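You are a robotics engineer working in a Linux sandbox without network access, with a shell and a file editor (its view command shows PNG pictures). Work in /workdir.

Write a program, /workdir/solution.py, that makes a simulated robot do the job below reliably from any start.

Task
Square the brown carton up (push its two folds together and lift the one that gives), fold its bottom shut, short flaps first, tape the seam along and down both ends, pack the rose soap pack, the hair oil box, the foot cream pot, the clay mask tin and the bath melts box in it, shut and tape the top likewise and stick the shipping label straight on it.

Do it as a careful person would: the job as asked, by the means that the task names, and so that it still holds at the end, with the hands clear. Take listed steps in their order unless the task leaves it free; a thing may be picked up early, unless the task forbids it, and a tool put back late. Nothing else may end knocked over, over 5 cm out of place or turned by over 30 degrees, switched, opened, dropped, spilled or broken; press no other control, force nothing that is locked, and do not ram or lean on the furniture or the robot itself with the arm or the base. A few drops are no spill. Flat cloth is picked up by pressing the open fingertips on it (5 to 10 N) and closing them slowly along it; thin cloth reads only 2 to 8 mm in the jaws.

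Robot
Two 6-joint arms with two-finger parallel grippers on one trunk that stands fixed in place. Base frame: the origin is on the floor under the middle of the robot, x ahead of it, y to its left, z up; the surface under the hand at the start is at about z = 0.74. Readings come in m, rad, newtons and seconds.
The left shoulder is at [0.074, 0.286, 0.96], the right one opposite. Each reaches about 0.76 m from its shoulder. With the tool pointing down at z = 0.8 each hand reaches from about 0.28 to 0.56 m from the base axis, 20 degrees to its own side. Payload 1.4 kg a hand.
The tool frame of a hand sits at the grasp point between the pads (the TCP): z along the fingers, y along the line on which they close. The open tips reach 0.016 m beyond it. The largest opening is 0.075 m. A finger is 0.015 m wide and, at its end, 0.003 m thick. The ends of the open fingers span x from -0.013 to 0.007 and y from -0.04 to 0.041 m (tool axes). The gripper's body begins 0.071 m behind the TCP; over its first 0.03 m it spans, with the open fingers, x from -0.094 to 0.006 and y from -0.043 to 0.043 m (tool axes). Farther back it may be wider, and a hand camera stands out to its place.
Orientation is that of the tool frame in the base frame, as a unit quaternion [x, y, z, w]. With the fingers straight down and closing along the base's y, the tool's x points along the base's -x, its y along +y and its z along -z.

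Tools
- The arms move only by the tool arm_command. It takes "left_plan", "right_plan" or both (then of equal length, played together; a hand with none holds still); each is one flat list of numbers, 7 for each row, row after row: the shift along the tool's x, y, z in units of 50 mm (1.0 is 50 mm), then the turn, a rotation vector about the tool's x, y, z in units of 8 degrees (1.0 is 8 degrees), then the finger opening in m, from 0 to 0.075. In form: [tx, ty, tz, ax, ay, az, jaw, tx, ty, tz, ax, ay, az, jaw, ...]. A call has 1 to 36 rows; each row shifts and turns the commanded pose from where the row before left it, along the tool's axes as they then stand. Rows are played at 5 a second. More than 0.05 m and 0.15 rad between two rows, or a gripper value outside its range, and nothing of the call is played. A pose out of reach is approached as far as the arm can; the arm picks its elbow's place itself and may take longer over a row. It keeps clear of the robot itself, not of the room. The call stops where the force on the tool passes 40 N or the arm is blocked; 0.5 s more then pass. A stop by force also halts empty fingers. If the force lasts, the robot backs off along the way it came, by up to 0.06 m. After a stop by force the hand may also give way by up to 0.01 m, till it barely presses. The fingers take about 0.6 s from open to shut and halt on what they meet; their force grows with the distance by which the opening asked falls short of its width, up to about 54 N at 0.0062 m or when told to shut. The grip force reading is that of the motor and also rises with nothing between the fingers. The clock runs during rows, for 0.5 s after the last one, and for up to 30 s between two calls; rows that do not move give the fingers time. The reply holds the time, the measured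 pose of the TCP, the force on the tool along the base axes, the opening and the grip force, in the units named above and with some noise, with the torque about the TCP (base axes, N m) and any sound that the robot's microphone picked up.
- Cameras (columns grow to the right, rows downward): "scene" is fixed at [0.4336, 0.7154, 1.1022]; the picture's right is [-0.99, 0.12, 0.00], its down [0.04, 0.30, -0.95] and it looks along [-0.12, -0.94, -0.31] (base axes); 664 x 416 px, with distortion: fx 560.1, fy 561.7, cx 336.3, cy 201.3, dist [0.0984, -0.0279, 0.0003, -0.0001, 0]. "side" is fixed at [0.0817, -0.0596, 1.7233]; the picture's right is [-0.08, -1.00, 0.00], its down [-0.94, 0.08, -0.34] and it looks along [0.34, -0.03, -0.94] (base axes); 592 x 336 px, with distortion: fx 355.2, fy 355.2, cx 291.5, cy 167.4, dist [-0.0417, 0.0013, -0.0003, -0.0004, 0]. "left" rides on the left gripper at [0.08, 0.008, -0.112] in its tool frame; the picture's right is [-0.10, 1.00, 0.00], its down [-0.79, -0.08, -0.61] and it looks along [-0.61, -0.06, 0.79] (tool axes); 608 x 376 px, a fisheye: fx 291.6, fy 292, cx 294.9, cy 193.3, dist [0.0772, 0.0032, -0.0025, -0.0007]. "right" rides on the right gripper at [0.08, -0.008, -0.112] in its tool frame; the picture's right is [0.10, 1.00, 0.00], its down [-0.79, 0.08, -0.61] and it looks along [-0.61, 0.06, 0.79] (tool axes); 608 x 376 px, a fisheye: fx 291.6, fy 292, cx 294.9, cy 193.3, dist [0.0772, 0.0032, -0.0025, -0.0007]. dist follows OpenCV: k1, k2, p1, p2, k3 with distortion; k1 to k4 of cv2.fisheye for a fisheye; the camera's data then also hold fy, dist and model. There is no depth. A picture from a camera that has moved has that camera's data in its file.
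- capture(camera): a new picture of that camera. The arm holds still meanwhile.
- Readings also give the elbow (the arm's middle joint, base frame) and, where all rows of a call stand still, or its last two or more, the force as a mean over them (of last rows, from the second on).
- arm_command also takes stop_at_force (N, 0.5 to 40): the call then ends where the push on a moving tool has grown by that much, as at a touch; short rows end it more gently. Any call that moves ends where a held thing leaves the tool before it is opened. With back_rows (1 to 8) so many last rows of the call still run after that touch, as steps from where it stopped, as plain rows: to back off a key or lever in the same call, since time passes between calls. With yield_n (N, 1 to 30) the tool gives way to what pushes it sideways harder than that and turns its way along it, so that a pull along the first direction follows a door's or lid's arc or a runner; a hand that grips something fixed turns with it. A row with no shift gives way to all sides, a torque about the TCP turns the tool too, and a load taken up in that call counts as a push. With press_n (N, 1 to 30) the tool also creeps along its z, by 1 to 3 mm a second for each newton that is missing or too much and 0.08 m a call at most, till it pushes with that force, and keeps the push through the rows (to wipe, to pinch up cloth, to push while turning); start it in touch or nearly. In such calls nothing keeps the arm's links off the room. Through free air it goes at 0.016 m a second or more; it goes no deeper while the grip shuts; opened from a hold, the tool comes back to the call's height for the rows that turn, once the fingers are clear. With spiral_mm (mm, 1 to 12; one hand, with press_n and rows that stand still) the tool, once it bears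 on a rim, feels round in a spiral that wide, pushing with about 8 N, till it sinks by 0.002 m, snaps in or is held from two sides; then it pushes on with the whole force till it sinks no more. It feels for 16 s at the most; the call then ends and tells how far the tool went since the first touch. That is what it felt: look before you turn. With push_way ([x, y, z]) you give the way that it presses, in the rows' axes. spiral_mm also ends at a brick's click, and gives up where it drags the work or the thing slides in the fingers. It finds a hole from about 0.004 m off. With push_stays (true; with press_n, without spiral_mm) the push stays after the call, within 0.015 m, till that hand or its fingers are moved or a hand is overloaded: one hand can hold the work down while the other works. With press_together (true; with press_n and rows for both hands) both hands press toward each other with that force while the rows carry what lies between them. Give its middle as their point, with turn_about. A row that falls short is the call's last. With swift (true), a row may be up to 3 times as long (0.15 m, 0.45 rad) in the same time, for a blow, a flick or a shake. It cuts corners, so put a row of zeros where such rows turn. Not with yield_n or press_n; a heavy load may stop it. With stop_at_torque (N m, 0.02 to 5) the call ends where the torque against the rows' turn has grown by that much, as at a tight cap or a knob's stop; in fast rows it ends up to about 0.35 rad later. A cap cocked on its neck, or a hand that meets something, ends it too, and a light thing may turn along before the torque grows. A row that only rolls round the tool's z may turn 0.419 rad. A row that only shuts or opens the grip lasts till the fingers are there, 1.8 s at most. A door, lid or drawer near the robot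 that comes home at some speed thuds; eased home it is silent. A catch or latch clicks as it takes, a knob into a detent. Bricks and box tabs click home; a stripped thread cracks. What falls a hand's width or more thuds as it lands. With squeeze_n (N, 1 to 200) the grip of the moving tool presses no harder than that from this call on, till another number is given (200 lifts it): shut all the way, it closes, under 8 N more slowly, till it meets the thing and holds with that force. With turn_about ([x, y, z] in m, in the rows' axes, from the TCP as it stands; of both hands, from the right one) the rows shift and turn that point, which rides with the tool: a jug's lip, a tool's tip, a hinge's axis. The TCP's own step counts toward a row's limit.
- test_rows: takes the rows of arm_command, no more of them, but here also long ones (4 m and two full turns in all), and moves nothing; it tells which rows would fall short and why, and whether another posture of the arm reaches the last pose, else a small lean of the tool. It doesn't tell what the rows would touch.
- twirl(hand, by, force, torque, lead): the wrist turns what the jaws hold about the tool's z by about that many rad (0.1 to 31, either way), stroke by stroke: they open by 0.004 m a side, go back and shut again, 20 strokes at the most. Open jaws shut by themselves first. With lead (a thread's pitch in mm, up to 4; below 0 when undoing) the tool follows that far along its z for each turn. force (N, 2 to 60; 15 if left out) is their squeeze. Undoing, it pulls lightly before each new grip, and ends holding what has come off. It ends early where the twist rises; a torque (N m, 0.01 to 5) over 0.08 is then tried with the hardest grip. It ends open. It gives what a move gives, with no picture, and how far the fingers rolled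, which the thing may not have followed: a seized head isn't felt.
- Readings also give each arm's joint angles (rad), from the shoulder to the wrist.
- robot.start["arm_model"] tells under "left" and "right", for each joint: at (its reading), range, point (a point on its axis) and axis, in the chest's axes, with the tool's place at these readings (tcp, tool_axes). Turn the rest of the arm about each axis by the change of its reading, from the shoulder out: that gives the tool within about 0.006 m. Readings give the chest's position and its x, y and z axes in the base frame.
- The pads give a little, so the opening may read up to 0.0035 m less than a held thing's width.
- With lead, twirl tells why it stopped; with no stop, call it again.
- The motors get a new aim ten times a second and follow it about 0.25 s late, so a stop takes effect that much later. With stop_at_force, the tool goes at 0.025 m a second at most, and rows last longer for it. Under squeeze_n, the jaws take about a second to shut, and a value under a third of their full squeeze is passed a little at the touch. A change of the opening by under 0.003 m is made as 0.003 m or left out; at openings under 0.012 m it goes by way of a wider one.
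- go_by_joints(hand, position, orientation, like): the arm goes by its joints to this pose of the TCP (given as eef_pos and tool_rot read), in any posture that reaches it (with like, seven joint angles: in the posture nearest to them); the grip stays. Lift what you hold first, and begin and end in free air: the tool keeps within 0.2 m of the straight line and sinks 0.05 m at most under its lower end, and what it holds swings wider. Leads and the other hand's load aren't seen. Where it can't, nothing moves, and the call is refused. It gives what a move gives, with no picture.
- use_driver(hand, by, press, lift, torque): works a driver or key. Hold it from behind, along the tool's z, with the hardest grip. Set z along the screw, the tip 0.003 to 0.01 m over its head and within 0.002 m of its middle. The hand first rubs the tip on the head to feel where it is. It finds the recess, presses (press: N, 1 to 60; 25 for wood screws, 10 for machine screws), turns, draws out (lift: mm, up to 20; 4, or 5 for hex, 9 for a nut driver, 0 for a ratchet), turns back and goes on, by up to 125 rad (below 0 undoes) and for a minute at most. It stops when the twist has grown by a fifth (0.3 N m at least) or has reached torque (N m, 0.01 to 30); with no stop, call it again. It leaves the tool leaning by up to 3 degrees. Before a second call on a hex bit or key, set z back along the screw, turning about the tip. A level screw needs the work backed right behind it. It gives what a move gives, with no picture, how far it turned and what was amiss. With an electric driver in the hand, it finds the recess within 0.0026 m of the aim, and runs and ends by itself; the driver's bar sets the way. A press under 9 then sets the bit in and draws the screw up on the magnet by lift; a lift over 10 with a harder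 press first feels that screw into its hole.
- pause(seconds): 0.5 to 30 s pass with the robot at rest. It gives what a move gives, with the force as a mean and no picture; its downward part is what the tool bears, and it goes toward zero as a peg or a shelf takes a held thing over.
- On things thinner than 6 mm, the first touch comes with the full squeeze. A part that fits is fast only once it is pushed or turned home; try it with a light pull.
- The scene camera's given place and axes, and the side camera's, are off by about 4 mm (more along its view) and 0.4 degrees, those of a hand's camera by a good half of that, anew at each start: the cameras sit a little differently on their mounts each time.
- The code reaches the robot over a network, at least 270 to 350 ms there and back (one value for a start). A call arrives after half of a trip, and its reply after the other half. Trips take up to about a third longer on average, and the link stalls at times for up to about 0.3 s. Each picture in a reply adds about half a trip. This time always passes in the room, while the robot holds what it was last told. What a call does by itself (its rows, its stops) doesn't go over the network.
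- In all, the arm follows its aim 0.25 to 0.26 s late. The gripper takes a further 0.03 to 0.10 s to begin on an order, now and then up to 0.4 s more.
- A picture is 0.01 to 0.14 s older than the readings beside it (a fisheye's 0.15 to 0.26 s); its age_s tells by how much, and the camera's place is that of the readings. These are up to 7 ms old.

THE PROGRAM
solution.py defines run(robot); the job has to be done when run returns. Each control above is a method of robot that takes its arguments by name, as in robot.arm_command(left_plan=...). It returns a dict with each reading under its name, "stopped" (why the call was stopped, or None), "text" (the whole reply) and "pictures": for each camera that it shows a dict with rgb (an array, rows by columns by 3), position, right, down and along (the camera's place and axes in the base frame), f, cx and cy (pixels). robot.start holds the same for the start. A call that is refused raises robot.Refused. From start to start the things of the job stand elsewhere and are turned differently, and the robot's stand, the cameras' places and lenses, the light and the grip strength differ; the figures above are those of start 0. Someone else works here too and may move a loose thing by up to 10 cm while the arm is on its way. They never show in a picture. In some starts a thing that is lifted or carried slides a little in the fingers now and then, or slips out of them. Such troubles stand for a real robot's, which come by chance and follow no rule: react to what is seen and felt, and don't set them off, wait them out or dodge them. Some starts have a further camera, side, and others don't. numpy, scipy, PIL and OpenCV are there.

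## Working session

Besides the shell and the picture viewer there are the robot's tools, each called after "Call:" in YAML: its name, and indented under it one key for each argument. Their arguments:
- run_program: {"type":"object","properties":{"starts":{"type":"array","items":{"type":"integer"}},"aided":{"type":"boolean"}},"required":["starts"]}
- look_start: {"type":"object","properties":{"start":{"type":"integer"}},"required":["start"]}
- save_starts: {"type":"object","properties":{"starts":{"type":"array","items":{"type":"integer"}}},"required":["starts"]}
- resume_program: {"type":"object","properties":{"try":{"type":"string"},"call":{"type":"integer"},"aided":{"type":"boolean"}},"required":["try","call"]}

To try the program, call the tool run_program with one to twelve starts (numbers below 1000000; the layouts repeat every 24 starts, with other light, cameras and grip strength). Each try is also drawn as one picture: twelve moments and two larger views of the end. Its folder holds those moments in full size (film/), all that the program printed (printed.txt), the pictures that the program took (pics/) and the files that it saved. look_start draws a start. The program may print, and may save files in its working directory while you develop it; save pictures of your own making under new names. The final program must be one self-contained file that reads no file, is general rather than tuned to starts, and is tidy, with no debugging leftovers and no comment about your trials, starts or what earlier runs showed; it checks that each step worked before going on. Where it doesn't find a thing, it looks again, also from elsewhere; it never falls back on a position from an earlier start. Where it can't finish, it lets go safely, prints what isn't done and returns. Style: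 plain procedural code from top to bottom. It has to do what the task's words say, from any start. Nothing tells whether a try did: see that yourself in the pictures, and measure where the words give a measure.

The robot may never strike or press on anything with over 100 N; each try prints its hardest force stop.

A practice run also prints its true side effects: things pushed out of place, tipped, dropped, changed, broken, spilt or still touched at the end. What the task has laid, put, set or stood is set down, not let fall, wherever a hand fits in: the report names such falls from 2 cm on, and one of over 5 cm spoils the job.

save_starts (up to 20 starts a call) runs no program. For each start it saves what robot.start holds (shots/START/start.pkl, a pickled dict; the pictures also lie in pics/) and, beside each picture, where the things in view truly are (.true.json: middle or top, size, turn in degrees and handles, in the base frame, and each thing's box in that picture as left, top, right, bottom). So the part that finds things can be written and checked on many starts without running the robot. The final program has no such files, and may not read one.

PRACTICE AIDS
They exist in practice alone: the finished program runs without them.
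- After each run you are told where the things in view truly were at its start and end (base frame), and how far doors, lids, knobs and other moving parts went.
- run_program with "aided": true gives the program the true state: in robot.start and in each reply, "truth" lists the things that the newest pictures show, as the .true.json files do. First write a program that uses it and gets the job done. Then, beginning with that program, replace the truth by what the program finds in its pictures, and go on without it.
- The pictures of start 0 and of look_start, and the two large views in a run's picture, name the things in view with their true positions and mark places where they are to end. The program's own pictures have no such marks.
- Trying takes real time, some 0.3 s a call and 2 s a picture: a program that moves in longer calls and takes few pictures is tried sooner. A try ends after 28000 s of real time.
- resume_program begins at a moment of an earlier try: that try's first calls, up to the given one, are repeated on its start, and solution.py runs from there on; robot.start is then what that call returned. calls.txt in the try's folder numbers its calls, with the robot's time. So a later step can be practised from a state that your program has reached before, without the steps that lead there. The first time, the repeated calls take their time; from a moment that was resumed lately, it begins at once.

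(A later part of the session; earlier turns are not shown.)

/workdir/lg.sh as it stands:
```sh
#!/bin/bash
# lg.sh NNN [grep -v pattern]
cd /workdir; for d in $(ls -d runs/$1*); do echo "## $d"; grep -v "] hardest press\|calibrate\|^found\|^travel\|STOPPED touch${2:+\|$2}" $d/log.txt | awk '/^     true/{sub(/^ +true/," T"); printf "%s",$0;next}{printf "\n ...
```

```bash
cd /workdir; cat src/p8_track.py src/p9a_square.py
```

```text
# ---------------------------------------------------------- keeping track of things
# The carton's frame lies on the table under it: s (axis u) runs along it to the
# right, and t (axis v) across it, away from the robot.

def axes():
    R = turn(Z, S["places"]["carton"][2])
    return R[:, 0], R[:, 1]


def at(s, t, z):
    return apply(flat(*S["places"]["carton"][:3], TABLE), [s, t, z])


def lying(x, y, yaw, shear):
    return moved(lying_frame(x, y, yaw, shear), carton_blocks(shear, lower=S["lower"]))


def hinge_height():
    """How high the upper rim of the standing carton is over the table."""
    return 2 * HALF_HEIGHT + (BOARD / 2 if S["lower"][0] else FLAP)


def standing(x, y, yaw, shear, *upper):
    T = flat(x, y, yaw, TABLE + hinge_height() - HALF_HEIGHT)
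    return moved(T, carton_blocks(shear, upper, S["lower"]))


def expect(shape, *values):
    """Note the form that the carton has, or should have by now."""
    S["shape"], S["places"]["carton"] = shape, np.array(values, float)
    S["things"]["carton"] = shape(*values)


def all_but(*names):
    return [b for name, some in S["things"].items() if name not in names for b in some]


def look_at(hand, target, away=0.2):
    """Bring a hand's camera to where it has a good view of a point."""
    out = unit((target - arm_base(hand)) * [1, 1, 0])

    def viewing(more, swing, lean):
        way = turn(Z, swing * SIDE[hand]) @ out
        z = sin(lean) * way - cos(lean) * Z
        return [frame(target - (away + more) * z, pointing(z, -way))]

    how, _ = choose(hand, viewing, grid([0, 0.06, 0.12], [0, -25, 25], [35, 20, 50, 5]), enough=0.02)
    travel(hand, viewing(*how)[0], exact=False)


def free_hands():
    """The hands that hold nothing and are clear of the carton."""
    return [hand for hand in HANDS if S["held"][hand] is None
            and block_gap(arm_balls(hand, joints(hand)), S["things"].get("carton", [])) > 0.012]


def other_views(target, away, hands=HANDS):
    """Pictures of a place from elsewhere, by hands that are free. They go back afterwards."""
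    pics = []
    for hand in hands:
        before = S["aim"][hand]
        if hand in free_hands():
            with contextlib.suppress(Failed):
                look_at(hand, target, away)
                pics.append(snap(hand))
            travel(hand, before, exact=False)
    return pics


def snaps(*hands):
    return [snap(name) for name in (*fixed_cameras(), *hands)]


def support(pics, blocks, cover):
    """The share of a shape's edges that the pictures show."""
    weights = [each[-1] for each in sightings(pics, blocks, cover, 2)]
    return sum(w.sum() for w in weights) / (sum(len(w) for w in weights) + 10)


def fit_carton(pics, guess):
    spread = [0.015, 0.015, 5, 6, 8, 8, 8, 8][:len(guess)]
    return fit(pics, S["shape"], guess, spread, all_but("carton"), (18, 12, 8, 5, 3, 2.5))[:2]


def search_carton(pics, values, swing):
    """Guesses at where the carton has got to, by its colour."""
    x, y, yaw, *form = values
    inside = filling(S["shape"](0, 0, 0, *form), 3)
    low, high = inside.min(0), inside.max(0)
    around = ring(*(low + high)[:2] / 2, TABLE, *(high - low)[:2] * 0.65 + 0.02, 16)
    near = np.arange(-0.12, 0.13, 0.03)
    found = search(pics, [(inside, CARD, 0.85), (around, WOOD, 0.15)],
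                   grid(x + near, y + near, yaw + np.arange(-swing, swing + 1, 10)), (0.03, 0.03, 10), 2)
    return [np.r_[place + [0, 0, more], form] for place, _ in found for more in (0, -12, 12)]


def see_carton(*hands, scan=()):
    """Find the carton anew, scanning some values (index, choices). Tells whether it has moved."""
    before = S["places"]["carton"]
    pics = snaps(*hands)
    for attempt, needed in enumerate((0.45, 0.4, 0.33)):
        if attempt:
            pics += other_views(at(0, 0, 0.08), 0.18 + 0.07 * attempt)
        values = before.copy()
        for k, choices in scan:
            tries = [np.where(np.arange(len(values)) == k, choice, values) for choice in choices]
            values = max(tries, key=lambda v: support(pics, S["shape"](*v), all_but("carton")))
        values, share = fit_carton(pics, values)
        #D log("   seen", values, "%.2f" % share, compare(values))
        if share < 0.45:
            others = [fit_carton(pics, guess) for guess in search_carton(pics, values, 30 + 30 * attempt)]
            values, share = max([(values, share)] + others, key=lambda each: each[1])
            #D log("   searched", values, "%.2f" % share, compare(values))
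        if share > needed:
            expect(S["shape"], *values)
            return np.linalg.norm((values - before)[:3] * [1, 1, 0.003]) > 0.015
    raise Failed("the carton is not seen")


def see_thing(name, *hands):
    """Find a thing on the table anew. Tells whether it has moved."""
    x, y, _ = before = S["places"][name]
    pics = snaps(*hands)
    for attempt in range(4):
        if attempt:
            aside = 0.06 * (attempt - 1) * turn(Z, 150 * attempt)[0]
            pics += other_views(np.array([x, y, TABLE]) + aside, 0.24)
        for span, count, needed in ((0.021, 1, 0.5), (0.14 + 0.05 * attempt, 3, 0.3)):
            place, quality = locate(name, pics, (x - span, x + span), (y - span, y + span), count)
            #D log("   seen", name, place, "%.2f" % quality, compare_thing(name, place))
            if quality > needed:
                remember(name, place)
                return np.linalg.norm((place - before)[:2]) > 0.015
    raise Failed("the %s is not seen" % name)


def approach(hovers, opening, name="carton"):
    """Bring hands to the poses that hovers() gives, anew if the thing turns out to have moved."""
    for _ in range(4):
        poses = hovers()
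        for hand, T in poses.items():
            travel(hand, T, opening, exact=False)
        if not (see_carton(*poses) if name == "carton" else see_thing(name, *poses)):
            return
    raise Failed("the %s does not stay in its place" % name)


# ------------------------------------------------------- squaring the carton up

def leaning(lean, out):
    """Tool axes that point down, lean toward the carton's left end and reach outward."""
    v = axes()[1]
    return turn(v, lean) @ pointing(sin(out) * v - cos(out) * Z, -v)


def fold_stop(out, t, lean, s=-0.113, z=0.0, push=None):
    """The shut left fingers on the table at the left fold."""
    return touch("left", at(s, t, z), leaning(-lean, out), (0.007, 0.003), push)


def fold_lifter(out, t, s, z, push=None):
    """The shut right fingers with a corner of their end at the right fold."""
    return touch("right", at(s, t, z), leaning(20, out), (0.007, 0.003), push)


def choose_stop():
    def stop_poses(*how):
        return [fold_stop(*how, -0.115, 0.01), fold_stop(*how, -0.125, 0.1)]

    return choose("left", stop_poses, grid([15, 30, 45], [-0.02, -0.045, 0.02], [34, 30, 24]),
                  0, ("carton", "table", "arm"), 0.008)[0]


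def crack_open(level):
    """Push the folds together and lift the right one. Tells whether the carton gave."""
    how = {}

    def lifter_poses(*way):
        return [fold_lifter(*way, s, z) for s, z in ((0.26, 0.01), (0.26, 0.08), (0.18, 0.13))]

    def hovers():
        how["left"] = choose_stop()
        how["right"] = choose("right", lifter_poses, grid([20, 35, 5], [-0.01, -0.035, 0.02]),
                              0, ("carton", "table", "arm"), 0.008)[0]
        return {"left": fold_stop(*how["left"], z=0.09),
                "right": fold_lifter(*how["right"], 0.262, 0.09)}

    approach(hovers, 0.0)
    L, R, u = how["left"], how["right"], axes()[0]
    move(fold_stop(*L, z=0.006), fold_lifter(*R, 0.263, 0.009))
    settle(*HANDS, within=0.001)
    feel("left", -0.012 * Z)
    move(fold_stop(*L, push=-3 * Z), fold_lifter(*R, 0.26, level), step=0.005)
    settle("right", within=0.0007)
    move(right=fold_lifter(*R, 0.254, level), step=0.005)
    settle("right", within=0.0007)

    def pushed(height, newtons):
        reach = np.sqrt(0.36 ** 2 - height ** 2)
        along = (reach * u + height * Z) / 0.36
        return (fold_stop(*L, push=0.7 * max(newtons - 4, 0) * u - (3 + 0.2 * newtons) * Z),
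                fold_lifter(*R, reach - 0.109, height + level, -newtons * along))

    def gap():
        return np.linalg.norm(apply(pose("left"), 0.016 * Z) - apply(pose("right"), 0.016 * Z))

    move(*zip(pushed(0, 0), pushed(0.002, 4), pushed(0.02, 6)), step=0.005)
    move(*pushed(0.08, 7), step=0.015)
    before = gap()
    for newtons in range(13, 32, 3):
        move(*pushed(0.08, newtons), step=0.005)
        gave = gap() < before - 0.001 * newtons
        #D log("   %d N gap %.1f" % (newtons, 1000 * (before - gap())))
        if gave:
            break
    if gave:
        arc = [fold_lifter(*R, 0.103 + 0.15 * cos(shear), 0.003 + 0.15 * sin(shear), -push * u)
               for shear, push in ((45, 5), (62, 3), (50, 0), (25, 0))]
        move([fold_stop(*L, push=-3 * Z)] * len(arc), arc, step=0.015)
    else:
        move(*zip(pushed(0.08, 5), pushed(0.005, 3)), step=0.015)
    move([fold_stop(*L, -0.118, 0.005), fold_stop(*L, -0.12, 0.09)],
         [fold_lifter(*R, 0.262, 0.06), fold_lifter(*R, 0.262, 0.13)])
    return gave


def on_corner(out, t, shear, shift=0.0, push=None):
    """The open right hand on the upper right corner of the lying carton."""
    depth = np.interp(shear, [30, 60, 105, 135], [0.012, 0.02, 0.02, 0.014])
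    lean = np.degrees(np.arcsin(depth / OPEN)) + np.interp(shear, [45, 75], [4, 0])
    s, z = 0.105 + 0.15 * cos(shear), 0.007 + 0.15 * sin(shear) - depth
    if shear > 90 - lean:
        s += (BOARD + (depth - BOARD) * -cos(shear)) / sin(shear)
    else:
        s += BOARD * sin(shear) - (depth - BOARD - BOARD * cos(shear)) * np.tan(np.radians(lean))
    return touch("right", at(s + shift, t, z), leaning(lean, out), (0.007, -OPEN / 2), push)


def lean_over():
    """Lean the opened carton well past square, so that it springs back to square."""
    how = {}

    def corner_poses(*way):
        return [on_corner(*way, shear) for shear in (S["places"]["carton"][3], 60, 90, 135)]

    def hovers():
        how["left"] = choose_stop()
        how["right"] = choose("right", corner_poses, grid([20, 35, 5], [-0.005, -0.03]),
                              OPEN, ("carton", "arm"), 0.008)[0]
        return {"right": shifted(on_corner(*how["right"], S["places"]["carton"][3], 0.025), 0.06 * Z)}

    def crowded(shift):
        points = filling(lying(*at(shift, 0, 0)[:2], yaw, 135)[9:], 6)
        return block_gap(np.c_[points, np.full(len(points), 0.012)], all_but("carton")) < 0

    approach(hovers, OPEN)
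    L, R, u = how["left"], how["right"], axes()[0]
    yaw, first = S["places"]["carton"][2:]
    shift = next((shift for shift in (0, 0.02) if not crowded(shift)), 0.04)
    #D log("   shift", shift)
    travel("left", fold_stop(*L, -0.122, 0.06), 0.0, exact=False)
    go("left", fold_stop(*L, -0.118, 0.006))
    feel("left", -0.012 * Z)
    move(right=[shifted(on_corner(*R, first, 0.025), 0.003 * Z), on_corner(*R, first, 0.005)])
    arc = [on_corner(*R, shear, -0.003, -push * u - down * Z) for shear, push, down in
           ((30, 2, 0), (45, 3, 0), (60, 3, 1), (75, 3, 3), (85, 3, 4)) if shear > min(first, 80)]
    move([fold_stop(*L, -0.116, push=-3 * Z)] * len(arc), arc, step=0.015)
    if shift:
        move([fold_stop(*L, -0.114, 0.003, 2 * u), fold_stop(*L, shift - 0.116, 0.003, 4 * u)],
             [on_corner(*R, 85, 0, -3 * u - 4 * Z), on_corner(*R, 85, shift, -u - 4 * Z)], step=0.01)
    for down in (14, 22, 30):
        move(right=on_corner(*R, 95, shift, -3 * u - down * Z), step=0.008)
        #D show("95"); tru()
        if force("right")[2] > 10:
            break
    move([fold_stop(*L, shift - 0.124, 0.006), fold_stop(*L, shift - 0.135, 0.03)],
         [on_corner(*R, shear, shift, -3 * u - down * Z) for shear in (97, 100)], step=0.012)
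    move(left=[fold_stop(*L, -0.16, 0.11), fold_stop(*L, -0.25, 0.19)])
    move(right=[on_corner(*R, shear, shift, -push * u - down * Z) for shear, push, down in
                ((108, 2, down - 2), (120, 1, down - 6), (134, 0, 5))], step=0.012)
    #D show("deep"); tru()
    wait(15)
    move(right=[on_corner(*R, 120, shift), on_corner(*R, 100, shift),
                shifted(on_corner(*R, 92, shift + 0.01), 0.02 * Z),
                shifted(on_corner(*R, 85, shift + 0.01), 0.1 * Z)], step=0.015)
    expect(lying, *at(shift, 0, 0)[:2], yaw, 85)
    see_carton(*HANDS, scan=[(3, range(60, 112, 5))])


def square_up():
    for level in (0.0092, 0.0104, 0.0082, 0.0096, 0.011, 0.0088):
        if S["shape"] is flat_carton and crack_open(level):
            expect(lying, *at(-0.005, 0, 0)[:2], S["places"]["carton"][2], 20)
            see_carton(*HANDS, scan=[(3, range(2, 40, 3))])
            if S["places"]["carton"][3] < 10:
                expect(flat_carton, *S["places"]["carton"][:3])
    if S["shape"] is flat_carton:
        raise Failed("the carton does not open")
    for enough in (78, 72, 68):
        lean_over()
        if S["places"]["carton"][3] > enough:
            return
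    raise Failed("the carton does not stay square")
```

```bash
cd /workdir; for s in 0 4 3; do N=40 W=170 ./lg.sh 082_start$s; done
```

```text
## runs/082_start0
 [136] left hand out of reach, approached as far as the arm can: row 1 (row 1: the arm would meet the robot's body; short by 0.004 m and 0.0 rad)
 [138] left hand out of reach, approached as far as the arm can: row 1 (row 1: the arm would meet the robot's body; short by 0.008 m and 0.017 rad)
[140] 95 t=339 | l 326 -64 780 F -1 2 1 w0.0 | r 358 -232 897 F 3 -1 0 w75.0 T [0.338, -0.145, 0.742] -64.0 tilt 0 sh 18
[142] 95 t=340 | l 326 -65 780 F -2 2 2 w0.0 | r 352 -233 894 F 1 0 0 w75.0 T [0.338, -0.145, 0.742] -64.0 tilt 0 sh 18
[144] 95 t=342 | l 326 -65 780 F -1 2 1 w0.0 | r 342 -236 889 F -1 0 0 w75.0 T [0.338, -0.145, 0.742] -64.0 tilt 0 sh 18
[148] deep t=350 | l 251 83 958 F 1 -1 0 w0.0 | r 332 -163 865 F 3 0 0 w75.0 T [0.338, -0.145, 0.742] -64.0 tilt 0 sh 18
 seen [ 0.34 -0.155 -62.858 82.323] 0.21 err 2 -10 yaw 1.1 sh 18
 searched [ 0.336 -0.151 -64.062 73.761] 0.27 err -2 -6 yaw -0.1 sh 18
choose left viewing [ 0. 0. 35.] ease 0.029
choose right viewing [ 0. 0. 35.] ease 0.030
 seen [ 0.343 -0.156 -63.153 73.511] 0.19 err 5 -11 yaw 0.8 sh 18
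 searched [ 0.337 -0.147 -66.248 66.59 ] 0.25 err -1 -2 yaw -2.2 sh 18
choose left viewing [ 0. 0. 35.] ease 0.029
choose right viewing [ 0. 0. 35.] ease 0.010
 seen [ 0.341 -0.154 -63.337 71.967] 0.20 err 3 -9 yaw 0.7 sh 18
 searched [ 0.337 -0.148 -66.276 66.844] 0.23 err -1 -3 yaw -2.3 sh 18
TROUBLE [167] the carton is not seen T [0.338, -0.145, 0.742] -64.0 tilt 0 sh 18
 seen [ 0.339 -0.144 -64.539 18.915] 0.76 err 1 1 yaw -0.5 sh 18
choose left stop_poses [15. 0.02 24. ] ease -0.002
choose right corner_poses [20. -0.005] ease 0.030
 seen [ 0.338 -0.145 -64.483 18.535] 0.77 err 0 0 yaw -0.5 sh 18
 shift 0.04
 [178] left hand out of reach, approached as far as the arm can: row 3 (row 3: the arm would meet the robot's body; short by 0.006 m and 0.0 rad)
 [179] left hand out of reach, approached as far as the arm can: row 1 (row 1: the arm would meet the robot's body; short by 0.004 m and 0.0 rad)
 [181] left hand out of reach, approached as far as the arm can: row 1 (row 1: the arm would meet the robot's body; short by 0.009 m and 0.0 rad)
[183] 95 t=437 | l 325 -59 782 F -1 2 1 w0.0 | r 359 -238 899 F 2 -1 0 w75.0 T [0.331, -0.128, 0.742] -64.0 tilt 0 sh 18
[185] 95 t=439 | l 325 -59 782 F -1 2 1 w0.0 | r 349 -238 894 F 0 0 0 w75.0 T [0.331, -0.128, 0.742] -64.0 tilt 0 sh 18
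[187] 95 t=441 | l 325 -59 782 F -2 2 2 w0.0 | r 340 -241 891 F -1 -1 0 w75.0 T [0.331, -0.128, 0.742] -64.0 tilt 0 sh 18
[191] deep t=449 | l 247 105 965 F 0 -1 0 w0.0 | r 331 -167 865 F 2 0 0 w75.0 T [0.331, -0.128, 0.742] -64.0 tilt 0 sh 18
 seen [ 0.352 -0.178 -64.532 64.001] 0.22 err 21 -50 yaw -0.5 sh 18
 searched [ 0.352 -0.178 -64.532 64.001] 0.22 err 21 -50 yaw -0.5 sh 18
choose left viewing [ 0. 0. 35.] ease 0.029
choose right viewing [ 0. 0. 35.] ease 0.030
 seen [ 0.358 -0.183 -63.681 92.105] 0.16 err 27 -55 yaw 0.3 sh 18
 searched [ 0.355 -0.176 -68.077 91.07 ] 0.18 err 24 -48 yaw -4.1 sh 18
choose left viewing [ 0. 0. 35.] ease 0.029
choose right viewing [ 0. 0. 35.] ease 0.011
 seen [ 0.352 -0.183 -64.105 91.032] 0.18 err 21 -55 yaw -0.1 sh 18
 searched [ 0.352 -0.183 -64.105 91.032] 0.18 err 21 -55 yaw -0.1 sh 18
TROUBLE [210] the carton is not seen T [0.331, -0.128, 0.742] -64.0 tilt 0 sh 18

## runs/082_start4
 shift 0.04
[158] 95 t=367 | l 378 -184 774 F -2 4 1 w0.0 | r 398 -344 895 F 4 -2 1 w74.7 T [0.401, -0.248, 0.742] -80.0 tilt 0 sh 8
[160] 95 t=369 | l 378 -184 774 F -4 3 1 w0.0 | r 394 -342 892 F -1 1 0 w74.7 T [0.401, -0.248, 0.742] -80.0 tilt 0 sh 8
[162] 95 t=370 | l 378 -184 774 F -2 3 1 w0.0 | r 387 -342 887 F 0 0 1 w74.7 T [0.401, -0.248, 0.742] -80.0 tilt 0 sh 8
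[166] deep t=378 | l 344 -2 946 F 2 -2 0 w0.0 | r 392 -270 862 F 3 0 -1 w74.7 T [0.4, -0.243, 0.742] -81.0 tilt 0 sh 7
 seen [ 0.406 -0.283 -81.012 110.109] 0.23 err 6 -40 yaw -0.0 sh 7
 searched [ 0.406 -0.283 -81.012 110.109] 0.23 err 6 -40 yaw -0.0 sh 7
choose left viewing [ 0. 0. 50.] ease 0.037
choose right viewing [ 0. 0. 35.] ease 0.032
 seen [ 0.405 -0.283 -81.735 110.317] 0.20 err 5 -40 yaw -0.7 sh 7
 searched [ 0.405 -0.283 -81.735 110.317] 0.20 err 5 -40 yaw -0.7 sh 7
choose left viewing [ 0. 0. 50.] ease 0.037
choose right viewing [ 0. 0. 35.] ease 0.021
 seen [ 0.406 -0.286 -79.467 111.331] 0.21 err 6 -43 yaw 1.5 sh 7
 searched [ 0.406 -0.286 -79.467 111.331] 0.21 err 6 -43 yaw 1.5 sh 7
TROUBLE [185] the carton is not seen T [0.4, -0.243, 0.742] -81.0 tilt 0 sh 7
 seen [ 0.405 -0.276 -80.233 8.354] 0.50 err 5 -33 yaw 0.8 sh 7
choose left stop_poses [15. -0.02 34. ] ease 0.028
choose right corner_poses [20. -0.005] ease 0.011
 seen [ 0.403 -0.266 -80.114 7.598] 0.43 err 3 -23 yaw 0.9 sh 7
 searched [ 0.399 -0.243 -80.639 7.936] 0.84 err -1 0 yaw 0.4 sh 7
choose left stop_poses [15. -0.02 34. ] ease 0.024
choose right corner_poses [20. -0.005] ease 0.016
 seen [ 0.399 -0.242 -80.628 8.588] 0.83 err -1 1 yaw 0.4 sh 7
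 shift 0.04
[207] 95 t=472 | l 374 -179 774 F -3 4 2 w0.0 | r 395 -337 895 F 3 -2 0 w74.7 T [0.4, -0.243, 0.742] -81.0 tilt 0 sh 7
[209] 95 t=474 | l 374 -179 774 F -3 3 2 w0.0 | r 390 -336 891 F -1 0 2 w74.7 T [0.4, -0.243, 0.742] -81.0 tilt 0 sh 7
[211] 95 t=475 | l 374 -179 774 F -3 2 1 w0.0 | r 383 -336 886 F 1 0 1 w74.7 T [0.4, -0.243, 0.742] -81.0 tilt 0 sh 7
[215] deep t=483 | l 345 6 946 F 2 -1 0 w0.0 | r 392 -264 863 F 2 0 -1 w74.7 T [0.399, -0.24, 0.742] -81.0 tilt 0 sh 7
 seen [ 0.404 -0.274 -81.623 109.005] 0.24 err 5 -34 yaw -0.6 sh 7
 searched [ 0.404 -0.274 -81.623 109.005] 0.24 err 5 -34 yaw -0.6 sh 7
choose left viewing [ 0. 0. 50.] ease 0.037
choose right viewing [ 0. 0. 35.] ease 0.032
 seen [ 0.405 -0.275 -82.25 109.608] 0.21 err 6 -35 yaw -1.3 sh 7
 searched [ 0.405 -0.275 -82.25 109.608] 0.21 err 6 -35 yaw -1.3 sh 7
choose left viewing [ 0. 0. 50.] ease 0.037
choose right viewing [ 0. 0. 35.] ease 0.021
 seen [ 0.398 -0.276 -81.016 109.381] 0.19 err -1 -36 yaw -0.0 sh 7
 searched [ 0.398 -0.276 -81.016 109.381] 0.19 err -1 -36 yaw -0.0 sh 7
TROUBLE [234] the carton is not seen T [0.399, -0.24, 0.742] -81.0 tilt 0 sh 7

## runs/082_start3
 [51] left hand out of reach, approached as far as the arm can: row 2 (row 2: the arm would meet the robot's body; short by 0.007 m and 0.017 rad)
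 [53] left hand out of reach, approached as far as the arm can: row 1 (row 1: the arm would meet the robot's body; short by 0.011 m and 0.0 rad)
choose left viewing [ 0. 0. 35.] ease 0.032
choose right viewing [ 0. 0. 35.] ease 0.035
== 0 at call 61 t=172 find the things
== 1 at call 61 t=172 bring the goods within reach
choose left stop_poses [15. -0.02 34. ] ease 0.031
choose right lifter_poses [20. -0.035] ease 0.016
 seen [ 0.374 -0.104 -89.769] 0.87 err -1 1 yaw 0.2 sh 2
 13 N gap 3.9
 16 N gap 6.2
 19 N gap 20.3
 seen [ 0.377 -0.099 -91.798 18.232] 0.78 err 0 0 yaw -0.8 sh 17
choose left stop_poses [15. -0.02 34. ] ease 0.028
choose right corner_poses [20. -0.005] ease 0.032
 seen [ 0.377 -0.099 -91.288 17.502] 0.75 err 0 0 yaw -0.3 sh 17
 shift 0.02
[101] 95 t=243 | l 359 20 754 F -1 22 19 w0.0 | r 377 -215 898 F -3 -13 24 w75.1 T [0.377, -0.091, 0.742] -89.0 tilt 0 sh 67
[105] deep t=250 | l 364 158 942 F 0 -1 -2 w0.0 | r 367 -103 862 F -4 -2 -1 w75.1 T [0.38, 0.002, 0.762] -90.0 tilt 11 sh 22
 seen [ 0.381 -0.116 -90.237 83.734] 0.22 err 1 -118 yaw -0.2 sh 22
 searched [ 0.378 -0.02 -87.658 79.603] 0.25 err -2 -22 yaw 2.3 sh 22
choose left viewing [ 0. 0. 35.] ease 0.032
choose right viewing [ 0. 0. 35.] ease 0.035
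 seen [ 0.381 -0.118 -90.214 80.466] 0.17 err 1 -120 yaw -0.2 sh 22
 searched [ 0.381 -0.118 -90.214 80.466] 0.17 err 1 -120 yaw -0.2 sh 22
choose left viewing [ 0. 0. 35.] ease 0.032
choose right viewing [ 0. 0. 35.] ease 0.026
 seen [ 0.381 -0.125 -90.1 86.712] 0.13 err 1 -127 yaw -0.1 sh 22
 searched [ 0.375 -0.121 -182.399 89.698] 0.15 err -5 -123 yaw 87.6 sh 22
TROUBLE [124] the carton is not seen T [0.38, 0.002, 0.762] -90.0 tilt 11 sh 22
 seen [ 0.381 -0.115 -89.793 80.514] 0.31 err 1 -117 yaw 0.2 sh 22
 searched [ 0.379 -0. -88.729 85.798] 0.33 err -1 -2 yaw 1.3 sh 22
choose left viewing [ 0. 0. 35.] ease 0.032
choose right viewing [ 0. 0. 35.] ease 0.035
 seen [ 0.381 -0.118 -91.814 95.811] 0.18 err 1 -120 yaw -1.8 sh 22
 searched [ 0.366 -0.025 -88.527 100.505] 0.20 err -14 -27 yaw 1.5 sh 22
choose left viewing [ 0. 0. 35.] ease 0.032
choose right viewing [ 0. 0. 35.] ease 0.026
 seen [ 0.378 -0.098 -94.127 89.119] 0.17 err -2 -100 yaw -4.1 sh 22
 searched [ 0.378 -0.098 -94.127 89.119] 0.17 err -2 -100 yaw -4.1 sh 22
```

```bash
cd /workdir; cat src/p5_fit.py; cat src/dev.py; cat tmp/ov.py; cat exp/full.py exp/on.py
```

```text
# ------------------------------------------------- fitting shapes to pictures

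def prism(corners):
    """Face normals, edges and the two faces at each edge of a unit prism."""
    n = len(corners)
    ring = np.c_[corners, np.zeros(n)]
    middles = (ring + np.roll(ring, -1, 0)) / 2
    normals = np.vstack([middles / (middles ** 2).sum(1)[:, None], Z, -Z])
    edges, faces = [], []
    for k in range(n):
        a, b = ring[k], ring[(k + 1) % n]
        edges += [(a + Z, b + Z), (a - Z, b - Z), (a - Z, a + Z)]
        faces += [(k, n), (k, n + 1), (k, (k - 1) % n)]
    return normals, np.array(edges), np.array(faces)


PRISMS = {False: prism(np.array([[1, 1], [-1, 1], [-1, -1], [1, -1]])),
          True: prism(1.005 * np.c_[cos(np.arange(20) * 18), sin(np.arange(20) * 18)])}


def crosses(eye, ends, shape):
    """Which of the lines from the eye to the ends pass through a block."""
    T, half, is_round = shape
    normals = PRISMS[is_round][0] / np.maximum(half - 0.0005, 0.0002) @ T[:3, :3].T
    rate = (ends - eye) @ normals.T + 1e-12
    t = (1 - normals @ (eye - T[:3, 3])) / rate
    enter, leave = np.where(rate < 0, t, 0).max(1), np.where(rate > 0, t, 1).min(1)
    return enter < leave


def in_view(pic, points):
    """Pixels of points, and whether they are in the picture and not behind the robot."""
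    pixels = project(pic, points)
    column, row = np.moveaxis(np.round(pixels).astype(int), -1, 0)
    rows, columns = pic["free"].shape
    inside = (column > 2) & (column < columns - 3) & (row > 2) & (row < rows - 3)
    inside &= unit(points - pic["eye"]) @ pic["T"][:3, 2] > (0.4 if pic["name"] in HANDS else 0.7)
    column, row = column * inside, row * inside
    return (row, column), inside & (pic["free"][row, column] > 0)


def edge_marks(pic, blocks, cover):
    """Marks along the edges that should show: their block, place on it and direction."""
    marks = []
    for k, (T, half, is_round) in enumerate(blocks):
        normals, edges, faces = PRISMS[is_round]
        eye = apply(inverse(T), pic["eye"])
        facing = (normals @ (eye / half) > 1)[faces].sum(1)
        sharp = (half.min() > 0.005) & ~(is_round & (faces[:, 1] < len(normals) - 2))
        spacing = max(0.007, 9 * np.linalg.norm(eye) / pic["f"])
        for a, b in edges[(facing == 1) | (facing == 2) & sharp] * half:
            length = np.linalg.norm(b - a)
            n = int(length / spacing + 0.5) or int(is_round and length > 0.003)
            marks += [[k, *(a + (b - a) * (i + 0.5) / n), *(b - a) / length] for i in range(n)]
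    marks = np.array(marks).reshape(-1, 7)
    points = mark_points(blocks, marks)
    rays = unit(points - pic["eye"])
    keep = in_view(pic, points)[1]
    for k, shape in enumerate(blocks):
        keep &= (marks[:, 0] == k) | ~crosses(pic["eye"], points + 0.02 * rays, shape)
    for shape in cover:
        keep &= ~crosses(pic["eye"], points - 0.002 * rays, shape)
    return marks[keep]


def mark_points(blocks, marks, along=0.0):
    T = np.array([shape[0] for shape in blocks])[marks[:, 0].astype(int)]
    return np.einsum("nij,nj->ni", T[:, :3, :3], marks[:, 1:4] + along * marks[:, 4:]) + T[:, :3, 3]


def find_edges(pic, blocks, marks, reach):
    """For each mark the best edge within reach pixels: its pixel, normal and weight."""
    at = project(pic, mark_points(blocks, marks))
    along = unit(project(pic, mark_points(blocks, marks, 0.001)) - at)
    normal = along[:, ::-1] * [1, -1]
    offsets = np.arange(-reach - 1.5, reach + 1.6, 0.5)
    spots = (at[:, None, None] + offsets[:, None, None] * normal[:, None, None]
             + np.arange(-2, 3)[:, None] * along[:, None, None])
    maps = np.float32(spots.reshape(len(at), -1, 2))
    tone = cv2.remap(pic["tone"], maps, None, cv2.INTER_LINEAR).reshape(len(at), -1, 5, 3).mean(2)
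    free = cv2.remap(pic["free"], maps, None, cv2.INTER_NEAREST).reshape(len(at), -1, 5).min(2)
    change = np.linalg.norm((tone[:, 4:] - tone[:, :-4]) * [0.5, 2.2, 1.3], axis=2)
    change *= free[:, 4:] * free[:, :-4]
    before, here, after = change[:, :-2], change[:, 1:-1], change[:, 2:]
    offsets = offsets[3:-3]
    score = (np.minimum(here, 0.3) ** 0.7 * (here >= before) * (here > after)
             * np.exp(-0.85 * (offsets / reach) ** 2))
    best = np.arange(len(at)), score.argmax(1)
    fine = 0.25 * (after - before)[best] / np.maximum((2 * here - after - before)[best], 1e-6)
    weight = np.clip((here[best] - 0.03) / 0.08, 0, 1) * (score[best] > 0)
    return at + normal * (offsets[best[1]] + np.clip(fine, -1, 1))[:, None], normal, weight


def robust_step(misses, v, prior, spread, weights, scale):
    """One Gauss-Newton step that pays little heed to misses well over scale."""
    now = misses(v)
    slopes = np.array([(misses(v + d) - now) * 1000 for d in np.diag(spread) / 1000]).T
    step = np.zeros(len(v))
    for _ in range(6):
        w = weights / (1 + ((now + slopes @ step) / scale) ** 2) / (2.5 * scale) ** 2
        normal = slopes.T @ (slopes * w[:, None]) + np.eye(len(v))
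        step = -np.linalg.solve(normal, slopes.T @ (now * w) + (v - prior) / spread)
    return v + step * spread, now + slopes @ step, spread * np.diag(np.linalg.inv(normal)) ** 0.5


def sightings(pics, blocks, cover, reach):
    """The edges near a shape's own. In close views, millimetres stand in for pixels."""
    found = []
    for k, pic in enumerate(pics):
        marks = edge_marks(pic, blocks, cover)
        if len(marks):
            away = np.median(np.linalg.norm(mark_points(blocks, marks) - pic["eye"], axis=1))
            zoom = np.clip(pic["f"] / away / 1000, 1, 2.5)
            pixels, normals, weights = find_edges(pic, blocks, marks, reach * zoom)
            found.append((k, marks, pixels, normals / zoom, weights))
    return found


def edge_misses(pics, frames, blocks, found):
    return np.concatenate([
        ((project(pics[k], mark_points(blocks, marks), frames[k]) - pixels) * normals).sum(1)
        for k, marks, pixels, normals, _ in found])


def fit(pics, shape, guess, spread, cover=(), reaches=(8, 5, 3, 2.5)):
    """Fit shape(*values) to the edges. Gives the values, the share of edges met and the doubt."""
    v, spread = np.array(guess, float), np.array(spread, float)
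    frames = [pic["T"] for pic in pics]
    for reach in reaches:
        found = sightings(pics, shape(*v), cover, reach)
        if not found:
            return v, 0.0, spread
        weights = np.concatenate([each[-1] for each in found])
        v, left, doubt = robust_step(lambda w: edge_misses(pics, frames, shape(*w), found),
                                     v, np.array(guess), spread, weights, 0.3 * reach)
    return v, (weights * (np.abs(left) < 1.4)).sum() / (len(weights) + 10), doubt


def balance(pics):
    """Take each camera's white from the bare table, which is less red than the carton on it."""
    spots = grid(np.arange(0.3, 0.64, 0.01), np.arange(-0.6, 0.15, 0.01), [TABLE])
    for name in {pic["name"] for pic in pics}:
        tones = np.vstack([pic["tone"][row[seen], column[seen]] for pic in pics
                           for (row, column), seen in [in_view(pic, spots)] if pic["name"] == name])
        reds = np.arange(-0.3, 0.5, 0.005)[:, None]
        wood, carton = (np.abs(tones[:, 1] - reds - more) < 0.025 for more in (0, 0.115))
        tones = tones[wood[np.argmax(wood.sum(1) * carton.sum(1))]]
        S["white"][name] = np.median(tones[tones[:, 0] > np.percentile(tones[:, 0], 40)], 0)


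def likeness(pic, colours):
    """How much each pixel is like one of some colours (mean tone, spread)."""
    tone = pic["tone"] - np.float32(S["white"][pic["name"]])
    return np.max([np.exp(-0.5 * (((tone - np.float32(mean)) / np.float32(spread)) ** 2).sum(2))
                   for mean, spread in colours], 0)


def filling(blocks, n=4):
    """Points that fill some blocks."""
    points = []
    for T, half, is_round in blocks:
        cube = grid(*[np.linspace(-0.85, 0.85, n) if size > 0.006 else [0] for size in half])
        if is_round:
            cube = cube[np.hypot(cube[:, 0], cube[:, 1]) < 0.95]
        points.append(apply(T, cube * half))
    return np.vstack(points)


def colour_scores(pics, maps, points):
    """For each set of points (sets, points, 3), how well it lies on its colour."""
    total, count = 0.0, 0.15 * points.shape[1]
    for pic, like in zip(pics, maps):
        pixels, seen = in_view(pic, points)
        total, count = total + (like[pixels] * seen).sum(1), count + seen.sum(1)
    return total / count


def search(pics, parts, places, steps, count=1):
    """The level places (x, y, yaw) at which parts (points, colours, weight) show best."""
    maps = [[likeness(pic, colours) for pic in pics] for _, colours, _ in parts]

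    def scores_of(some):
        frames = flat(*some.T)
        return np.prod([(colour_scores(pics, like, apply(frames, points)) + 0.01) ** weight
                        for (points, _, weight), like in zip(parts, maps)], 0)

    places = np.array(places, float)
    scores, found = scores_of(places), []
    while len(found) < count and scores.max() > -1:
        best = places[scores.argmax()]
        scores[np.linalg.norm((places - best) * [1, 1, 0.001], axis=1) < 0.07] = -1
        for part in (0.5, 0.25, 0.125):
            near = best + part * grid(*[(-d, 0, d) if d else (0,) for d in steps])
            values = scores_of(near)
            best = near[values.argmax()]
        found.append((best, values.max()))
    return found


# ---- development aids
import builtins, pickle, os, time, json
np.set_printoptions(precision=3, suppress=True, linewidth=200)
D = dict(n=0, pics=[], truth={}, quiet=False)
def log(*a):
    if D.get('stdout'): builtins.print(*a)
    elif not D['quiet']:
        with open('log.txt', 'a') as f: builtins.print(*a, file=f)
def show(tag=''):
    log('[%d] %s t=%.0f' % (D['n'], tag, S['reading']['t']), *['| %s %d %d %d F %d %d %d w%.1f' % (h[0], *np.round(pose(h)[:3, 3] * 1000), *np.round(force(h)), width(h) * 1000) for h in HANDS])
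def keep_pic(pic):
    pic['n'] = D['n']; pic['truth'] = dict(D['truth']); pic['tag'] = '%d %s' % (D['n'], pic['name'])
    D['pics'].append({k: v for k, v in pic.items() if k not in ('tone', 'free')})
def check_path(hand, q, room):
    if room.min() < 0: log('   UNREACHABLE', hand, np.round(np.degrees(q[room.argmin()])), '%.2f' % room.min())
    g = ball_gap(arm_balls(hand, q[-1:]), arm_balls(OTHER[hand], joints_for(OTHER[hand], S['aim'][OTHER[hand]])[0])).min()
    if g < 0.005: log('   CLOSE arms %.3f' % g)
class Proxy:
    def __init__(s, r): s.r = r; s.start = r.start; s.Refused = r.Refused; s.take(r.start)
    def take(s, r):
        if 'truth' in r:
            if D.get('tn') != D['n'] - 1: D['truth'] = {}
            D['truth'] = {**D['truth'], **{t['name']: t for t in r['truth']}}; D['tn'] = D['n']; D.setdefault('seen', {}).update(D['truth'])
    def __getattr__(s, name):
        def f(**kw):
            r = getattr(s.r, name)(**kw); D['n'] += 1
            if name == 'capture': s.take(r)
            if r.get('stopped'): log('   [%d] STOPPED' % D['n'], 'touch' if 'as was asked' in r['stopped'] else r['stopped'][:100])
            h = [l[:260] for l in r.get('text', '').splitlines() if name != 'capture' and not l.startswith(('t:', 'left_', 'right_', 'chest', 'stops so', 'stopped')) and 'joints allow' not in l and not l.startswith('hardest press') and not l.startswith('heard: rip')]
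            if h: log('   [%d]' % D['n'], *h)
            return r
        return f
def save_pics():
    pickle.dump((D['pics'], plain()), open('pics.pkl', 'wb'))
def mark(name, words=''):
    if words: D['k'] = int(name) + 1
    elif 'k' in D: name += str(D['k'])
    log('== %s at call %d t=%.0f %s' % (name, D['n'], S['reading']['t'], words))
    pickle.dump((plain(), {k: v for k, v in D.items() if k != 'pics'}), open('mark_%s.pkl' % name, 'wb'))
def restore(robot, folder, name):
    s, d = pickle.load(open('%s/mark_%s.pkl' % (folder, name), 'rb')); S.clear(); S.update(s); D.update(d); S['robot'] = Proxy(robot); S.setdefault('load', None); S.setdefault('weight', dict.fromkeys(HANDS, (0 * Z, Z))); S['shape'] = globals().get(S.get('shape'))
def start_no():
    return int(os.getcwd().split('start')[-1].split('_')[0])
def shear_now(T):
    for k in('right','left','back'):
        if 'brown carton %s wall'%k in T: a=T['brown carton %s wall'%k]['now']; return 180-a if k=='back' else a
    return 0
def compare(v):
    T=D['truth']; c=T.get('brown carton'); out=''
    if c:
        p=np.array(c['centre'])
        if S['shape'] is standing: p=p+(0.07675*turn(Z,c['yaw']+shear_now(T))[:,0] if not S['lower'][0] else -0.07675*turn(Z,v[2]+180-shear_now(T))[:,0])
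        out='err %d %d yaw %.1f' % (*np.round((v[:2]-p[:2])*1000), wrap(v[2]-c['yaw'],180))
    return out+' sh %d'%shear_now(T)+angles(T)
def angles(T):
    return ''.join(' %s%s=%d'%(k[13],k[13:].split()[1][0].upper(),t['now']) for k,t in sorted(T.items()) if 'flap' in k and abs(t['now'])>2 and abs(t['now']-90)>1.5)
def tru(cam='scene'):
    S['robot'].capture(camera=cam); T=D['truth']; c=T.get('brown carton',{})
    log('     true',c.get('centre'),c.get('yaw'),'tilt',c.get('tilt'),'sh %d'%shear_now(T)+angles(T))
    return T
def plain(): return {k: getattr(v, '__name__', v) for k, v in S.items() if k != 'robot'}
def compare_thing(name,v):
    t=D['truth'].get({'gun':'teal tape gun','label':'shipping label'}.get(name,name))
    return 'err %d %d yaw %.1f'%(*np.round((v[:2]-t['centre'][:2])*1000),wrap(v[2]-t['yaw'],90)) if t else ''
def gun_truth():
    T=tru(); g=T.get('teal tape gun'); G=pose('right')@inverse(S['gun grip'])
    log('     true stz',*np.round(1000*roller_place()).astype(int))
def inspect_ends():
    u,v=axes(); z=hinge_height()-0.02
    travel('left',frame(at(-0.15,0,z+0.07),pointing(0.8*u-0.6*Z,-u)),0.075,exact=False); snap('left'); park('left')
    def view(a,b,c): return [frame(at(0.11+a,-b,z+0.06),pointing(-c*u+0.5*v-0.75*Z,u-v))]
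    travel('right',view(*choose('right',view,grid([0.06,0.03,0],[0.03,0.08],[0.4,0.2,0]))[0])[0],0.075,exact=False); snap('right'); park('right')
def good_truth(name):
    t=D['truth'].get(name)
    return t and (np.round(1000*apply(inverse(flat(*S['places']['carton'][:3],TABLE)),t['centre'])),round(wrap(t['yaw']-S['places']['carton'][2],180)),t.get('tilt'))

def label_truth():
    t=D['truth'].get('shipping label'); log('     label',t and {k:v for k,v in t.items() if k not in('name','box')})
"""ov.py RUN MARK|x,y,yaw,... n0-n1 [cols scale]: overlay of the carton model"""
import sys; sys.path.insert(0,"/workdir")
from off import *
a=sys.argv[1:]; P,n=loadrun(a[0]); d=sorted(glob.glob('runs/%s*'%a[0]))[-1]
if a[1][0].isdigit(): B=S['shape'](*map(float,a[1].split(',')))
elif a[1]=='-': B=[]
else: m=pickle.load(open(d+'/mark_%s.pkl'%a[1],'rb'))[0]; B=m['things']['carton']
lo,hi=map(int,a[2].split('-')); P=[p for p in P if lo<=p['n']<=hi]
montage([overlay(p,B) if B else p['rgb'][:,:,::-1].copy() for p in P],'tmp/a.png',int(a[3]) if len(a)>3 else 2,float(a[4]) if len(a)>4 else 1,[p['tag'] for p in P])
whole=run
def run(robot):
    try: whole(robot)
    finally: save_pics()
import glob
def run(robot):
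    restore(robot, glob.glob('/workdir/runs/%s_start%d' % (FROM, start_no()))[0], MARK)
    try:
        for f in FIRST: f()
        for k in range(D['k']+len(FIRST[:1]), UPTO+1): attempt(*JOB[k][1:]); mark('%d' % k, JOB[k][0])
    except Failed as e: log('FAILED', e)
    finally: save_pics()
```

```bash
cd /workdir; for s in 0 4 13 17 22; do echo "### $s"; N=400 W=150 ./lg.sh 082_start$s | awk '/== 1 at/{p=1} p{print; if(/deep t/) exit}' | head -32; done
```

```text
### 0
== 1 at call 61 t=175 bring the goods within reach
choose left stop_poses [15. 0.02 34. ] ease 0.014
choose right lifter_poses [20. 0.02] ease 0.006
 seen [ 0.355 -0.182 -65.222] 0.77 err 0 2 yaw -0.2 sh 2
 13 N gap 5.5
 16 N gap 18.8
 seen [ 0.353 -0.177 -64.925 18.504] 0.79 err 1 2 yaw -0.9 sh 17
choose left stop_poses [15. 0.02 34. ] ease 0.009
choose right corner_poses [20. -0.005] ease 0.030
 seen [ 0.352 -0.178 -64.349 18.379] 0.75 err 0 1 yaw -0.3 sh 17
 shift 0
 [93] left hand out of reach, approached as far as the arm can: row 2 (row 2: the arm would meet the robot's body; short by 0.003 m and 0.0 rad)
 [94] left hand out of reach, approached as far as the arm can: row 1 (row 1: the arm would meet the robot's body; short by 0.005 m and 0.0 rad)
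 [96] left hand out of reach, approached as far as the arm can: row 1 (row 1: the arm would meet the robot's body; short by 0.013 m and 0.017 rad)
[97] 95 t=241 | l 319 -54 784 F 0 2 1 w0.0 | r 359 -231 898 F 4 -2 1 w75.0 T [0.344, -0.161, 0.742] -64.0 tilt 0 sh 18
[99] 95 t=243 | l 319 -54 784 F -1 1 2 w0.0 | r 351 -232 895 F 0 0 1 w75.0 T [0.344, -0.161, 0.742] -64.0 tilt 0 sh 18
[101] 95 t=245 | l 319 -54 783 F -1 1 2 w0.0 | r 341 -234 891 F -1 -1 1 w75.0 T [0.344, -0.161, 0.742] -64.0 tilt 0 sh 18
 [103] left hand out of reach, approached as far as the arm can: row 1 (row 1: the arm would meet the robot's body; short by 0.011 m and 0.0 rad)
[105] deep t=252 | l 261 61 942 F 0 -1 0 w0.0 | r 327 -168 859 F 3 0 0 w75.0 T [0.344, -0.161, 0.742] -64.0 tilt 0 sh 18
### 4
== 1 at call 69 t=199 bring the goods within reach
choose left stop_poses [15. -0.045 34. ] ease 0.010
choose right lifter_poses [20. -0.01] ease 0.015
 seen [ 0.425 -0.255 -90.058] 0.81 err 0 0 yaw -0.1 sh 2
 13 N gap 3.6
 16 N gap 14.3
 19 N gap 21.7
 seen [ 0.418 -0.25 -88.738 17.663] 0.84 err -1 -1 yaw -0.7 sh 16
choose left stop_poses [15. -0.045 34. ] ease 0.015
choose right corner_poses [20. -0.005] ease 0.032
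 seen [ 0.418 -0.249 -88.344 17.406] 0.84 err -1 0 yaw -0.3 sh 16
 shift 0.04
[109] 95 t=265 | l 375 -182 772 F -2 4 1 w0.0 | r 401 -345 894 F 3 -2 0 w74.7 T [0.404, -0.256, 0.742] -80.0 tilt 0 sh 16
[111] 95 t=266 | l 375 -182 772 F -1 4 1 w0.0 | r 395 -343 890 F 2 -1 1 w74.7 T [0.404, -0.256, 0.742] -80.0 tilt 0 sh 16
[113] 95 t=268 | l 375 -182 772 F -2 4 1 w0.0 | r 387 -343 885 F 0 0 2 w74.7 T [0.404, -0.256, 0.742] -80.0 tilt 0 sh 16
[117] deep t=276 | l 370 6 944 F 3 -1 -1 w0.0 | r 406 -270 862 F 2 0 0 w74.7 T [0.401, -0.248, 0.742] -80.0 tilt 0 sh 8
### 13
== 1 at call 97 t=250 bring the goods within reach
choose left stop_poses [15. -0.02 34. ] ease 0.019
choose right lifter_poses [20. -0.01] ease 0.017
 [98] left hand out of reach, approached as far as the arm can: row 12 (row 12: the arm would meet the other arm; short by 0.018 m and 0.035 rad)
 [100] left hand out of reach, approached as far as the arm can: row 1 (row 1: the arm would meet the other arm; short by 0.009 m and 0.017 rad)
 [102] left hand out of reach, approached as far as the arm can: row 2 (row 2: the arm would meet the other arm; short by 0.026 m and 0.035 rad)
TROUBLE [103] the left arm is held up on its way T [0.325, -0.255, 0.742] -90.0 tilt 0 sh 2
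choose left stop_poses [15. -0.02 34. ] ease 0.019
choose right lifter_poses [20. -0.01] ease 0.017
 seen [ 0.324 -0.256 -89.653] 0.77 err -1 -1 yaw 0.3 sh 2
 13 N gap 3.5
 16 N gap 18.7
 seen [ 0.325 -0.254 -89.391 18.26 ] 0.84 err 0 -2 yaw -0.4 sh 17
choose left stop_poses [15. -0.02 34. ] ease 0.018
choose right corner_poses [20. -0.005] ease 0.035
 seen [ 0.325 -0.254 -89.218 18.04 ] 0.83 err 0 -2 yaw -0.2 sh 17
 shift 0
[144] 95 t=327 | l 305 -130 753 F 0 4 6 w0.0 | r 308 -310 897 F 2 -1 -1 w74.9 T [0.325, -0.248, 0.742] -89.0 tilt 0 sh 18
[146] 95 t=329 | l 305 -130 753 F 0 5 6 w0.0 | r 305 -311 894 F 0 0 1 w74.9 T [0.325, -0.248, 0.742] -89.0 tilt 0 sh 18
[148] 95 t=331 | l 305 -130 753 F 0 5 5 w0.0 | r 298 -311 889 F -1 0 2 w74.9 T [0.325, -0.248, 0.742] -89.0 tilt 0 sh 18
[152] deep t=338 | l 304 0 943 F -1 0 -2 w0.0 | r 314 -235 864 F 0 0 2 w74.9 T [0.325, -0.248, 0.742] -89.0 tilt 0 sh 18
### 17
== 1 at call 95 t=242 bring the goods within reach
choose left stop_poses [15. -0.02 30. ] ease 0.011
choose right lifter_poses [20. -0.01] ease 0.030
 [96] left hand out of reach, approached as far as the arm can: row 24 (row 24: the arm would meet the other arm; short by 0.027 m and 0.035 rad)
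 CLOSE arms -0.014
 [98] left hand out of reach, approached as far as the arm can: row 1 (row 1: the arm would meet the other arm; short by 0.017 m and 0.017 rad)
 CLOSE arms -0.010
 [100] left hand out of reach, approached as far as the arm can: row 1 (row 1: the arm would meet the other arm; short by 0.015 m and 0.017 rad)
 CLOSE arms -0.007
TROUBLE [101] the left arm is held up on its way T [0.311, -0.263, 0.742] -98.0 tilt 0 sh 2
choose left stop_poses [15. -0.02 30. ] ease 0.011
choose right lifter_poses [20. -0.01] ease 0.030
 seen [ 0.31 -0.263 -98.041] 0.76 err -1 0 yaw -0.0 sh 2
 13 N gap 3.8
 16 N gap 18.2
 seen [ 0.311 -0.259 -98.665 18.204] 0.77 err -1 0 yaw -0.7 sh 17
choose left stop_poses [15. -0.02 30. ] ease 0.009
choose right corner_poses [ 5. -0.005] ease 0.030
 seen [ 0.31 -0.26 -98.091 17.74 ] 0.81 err -2 -1 yaw -0.1 sh 17
 shift 0.04
[143] 95 t=326 | l 305 -193 772 F -2 4 2 w0.0 | r 293 -359 896 F 2 -2 1 w75.0 T [0.311, -0.263, 0.742] -98.0 tilt 0 sh 14
[145] 95 t=328 | l 305 -193 772 F -2 3 2 w0.0 | r 295 -359 895 F 0 0 1 w75.0 T [0.311, -0.263, 0.742] -98.0 tilt 0 sh 14
[147] 95 t=329 | l 305 -193 772 F -2 4 3 w0.0 | r 296 -359 891 F 0 0 1 w75.0 T [0.311, -0.263, 0.742] -98.0 tilt 0 sh 14
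[151] deep t=337 | l 330 -4 944 F 0 -1 -2 w0.0 | r 304 -281 864 F 0 -1 1 w75.0 T [0.311, -0.258, 0.742] -98.0 tilt 0 sh 8
### 22
== 1 at call 93 t=246 bring the goods within reach
choose left stop_poses [15. -0.02 34. ] ease 0.024
choose right lifter_poses [20. -0.035] ease 0.023
 seen [ 0.432 -0.278 -79.581] 0.72 err -1 -1 yaw -0.6 sh 2
 13 N gap 3.6
 16 N gap 12.9
 19 N gap 22.3
 seen [ 0.435 -0.272 -81.156 17.1 ] 0.71 err -1 -1 yaw -1.2 sh 16
choose left stop_poses [15. -0.02 34. ] ease 0.026
choose right corner_poses [20. -0.005] ease 0.031
 seen [ 0.434 -0.271 -80.377 16.68 ] 0.70 err -2 0 yaw -0.4 sh 16
 shift 0
[131] 95 t=304 | l 394 -151 753 F -1 2 4 w0.0 | r 424 -328 894 F 1 -1 -1 w74.8 T [0.435, -0.267, 0.742] -80.0 tilt 0 sh 17
[133] 95 t=305 | l 394 -151 753 F -2 2 3 w0.0 | r 419 -330 889 F 0 0 1 w74.8 T [0.435, -0.267, 0.742] -80.0 tilt 0 sh 17
[135] 95 t=307 | l 394 -151 753 F -1 3 4 w0.0 | r 412 -330 883 F -2 1 0 w74.8 T [0.435, -0.267, 0.742] -80.0 tilt 0 sh 17
[139] deep t=314 | l 375 -25 944 F 3 -2 0 w0.0 | r 420 -253 862 F 4 0 0 w74.8 T [0.435, -0.267, 0.742] -80.0 tilt 0 sh 17
```

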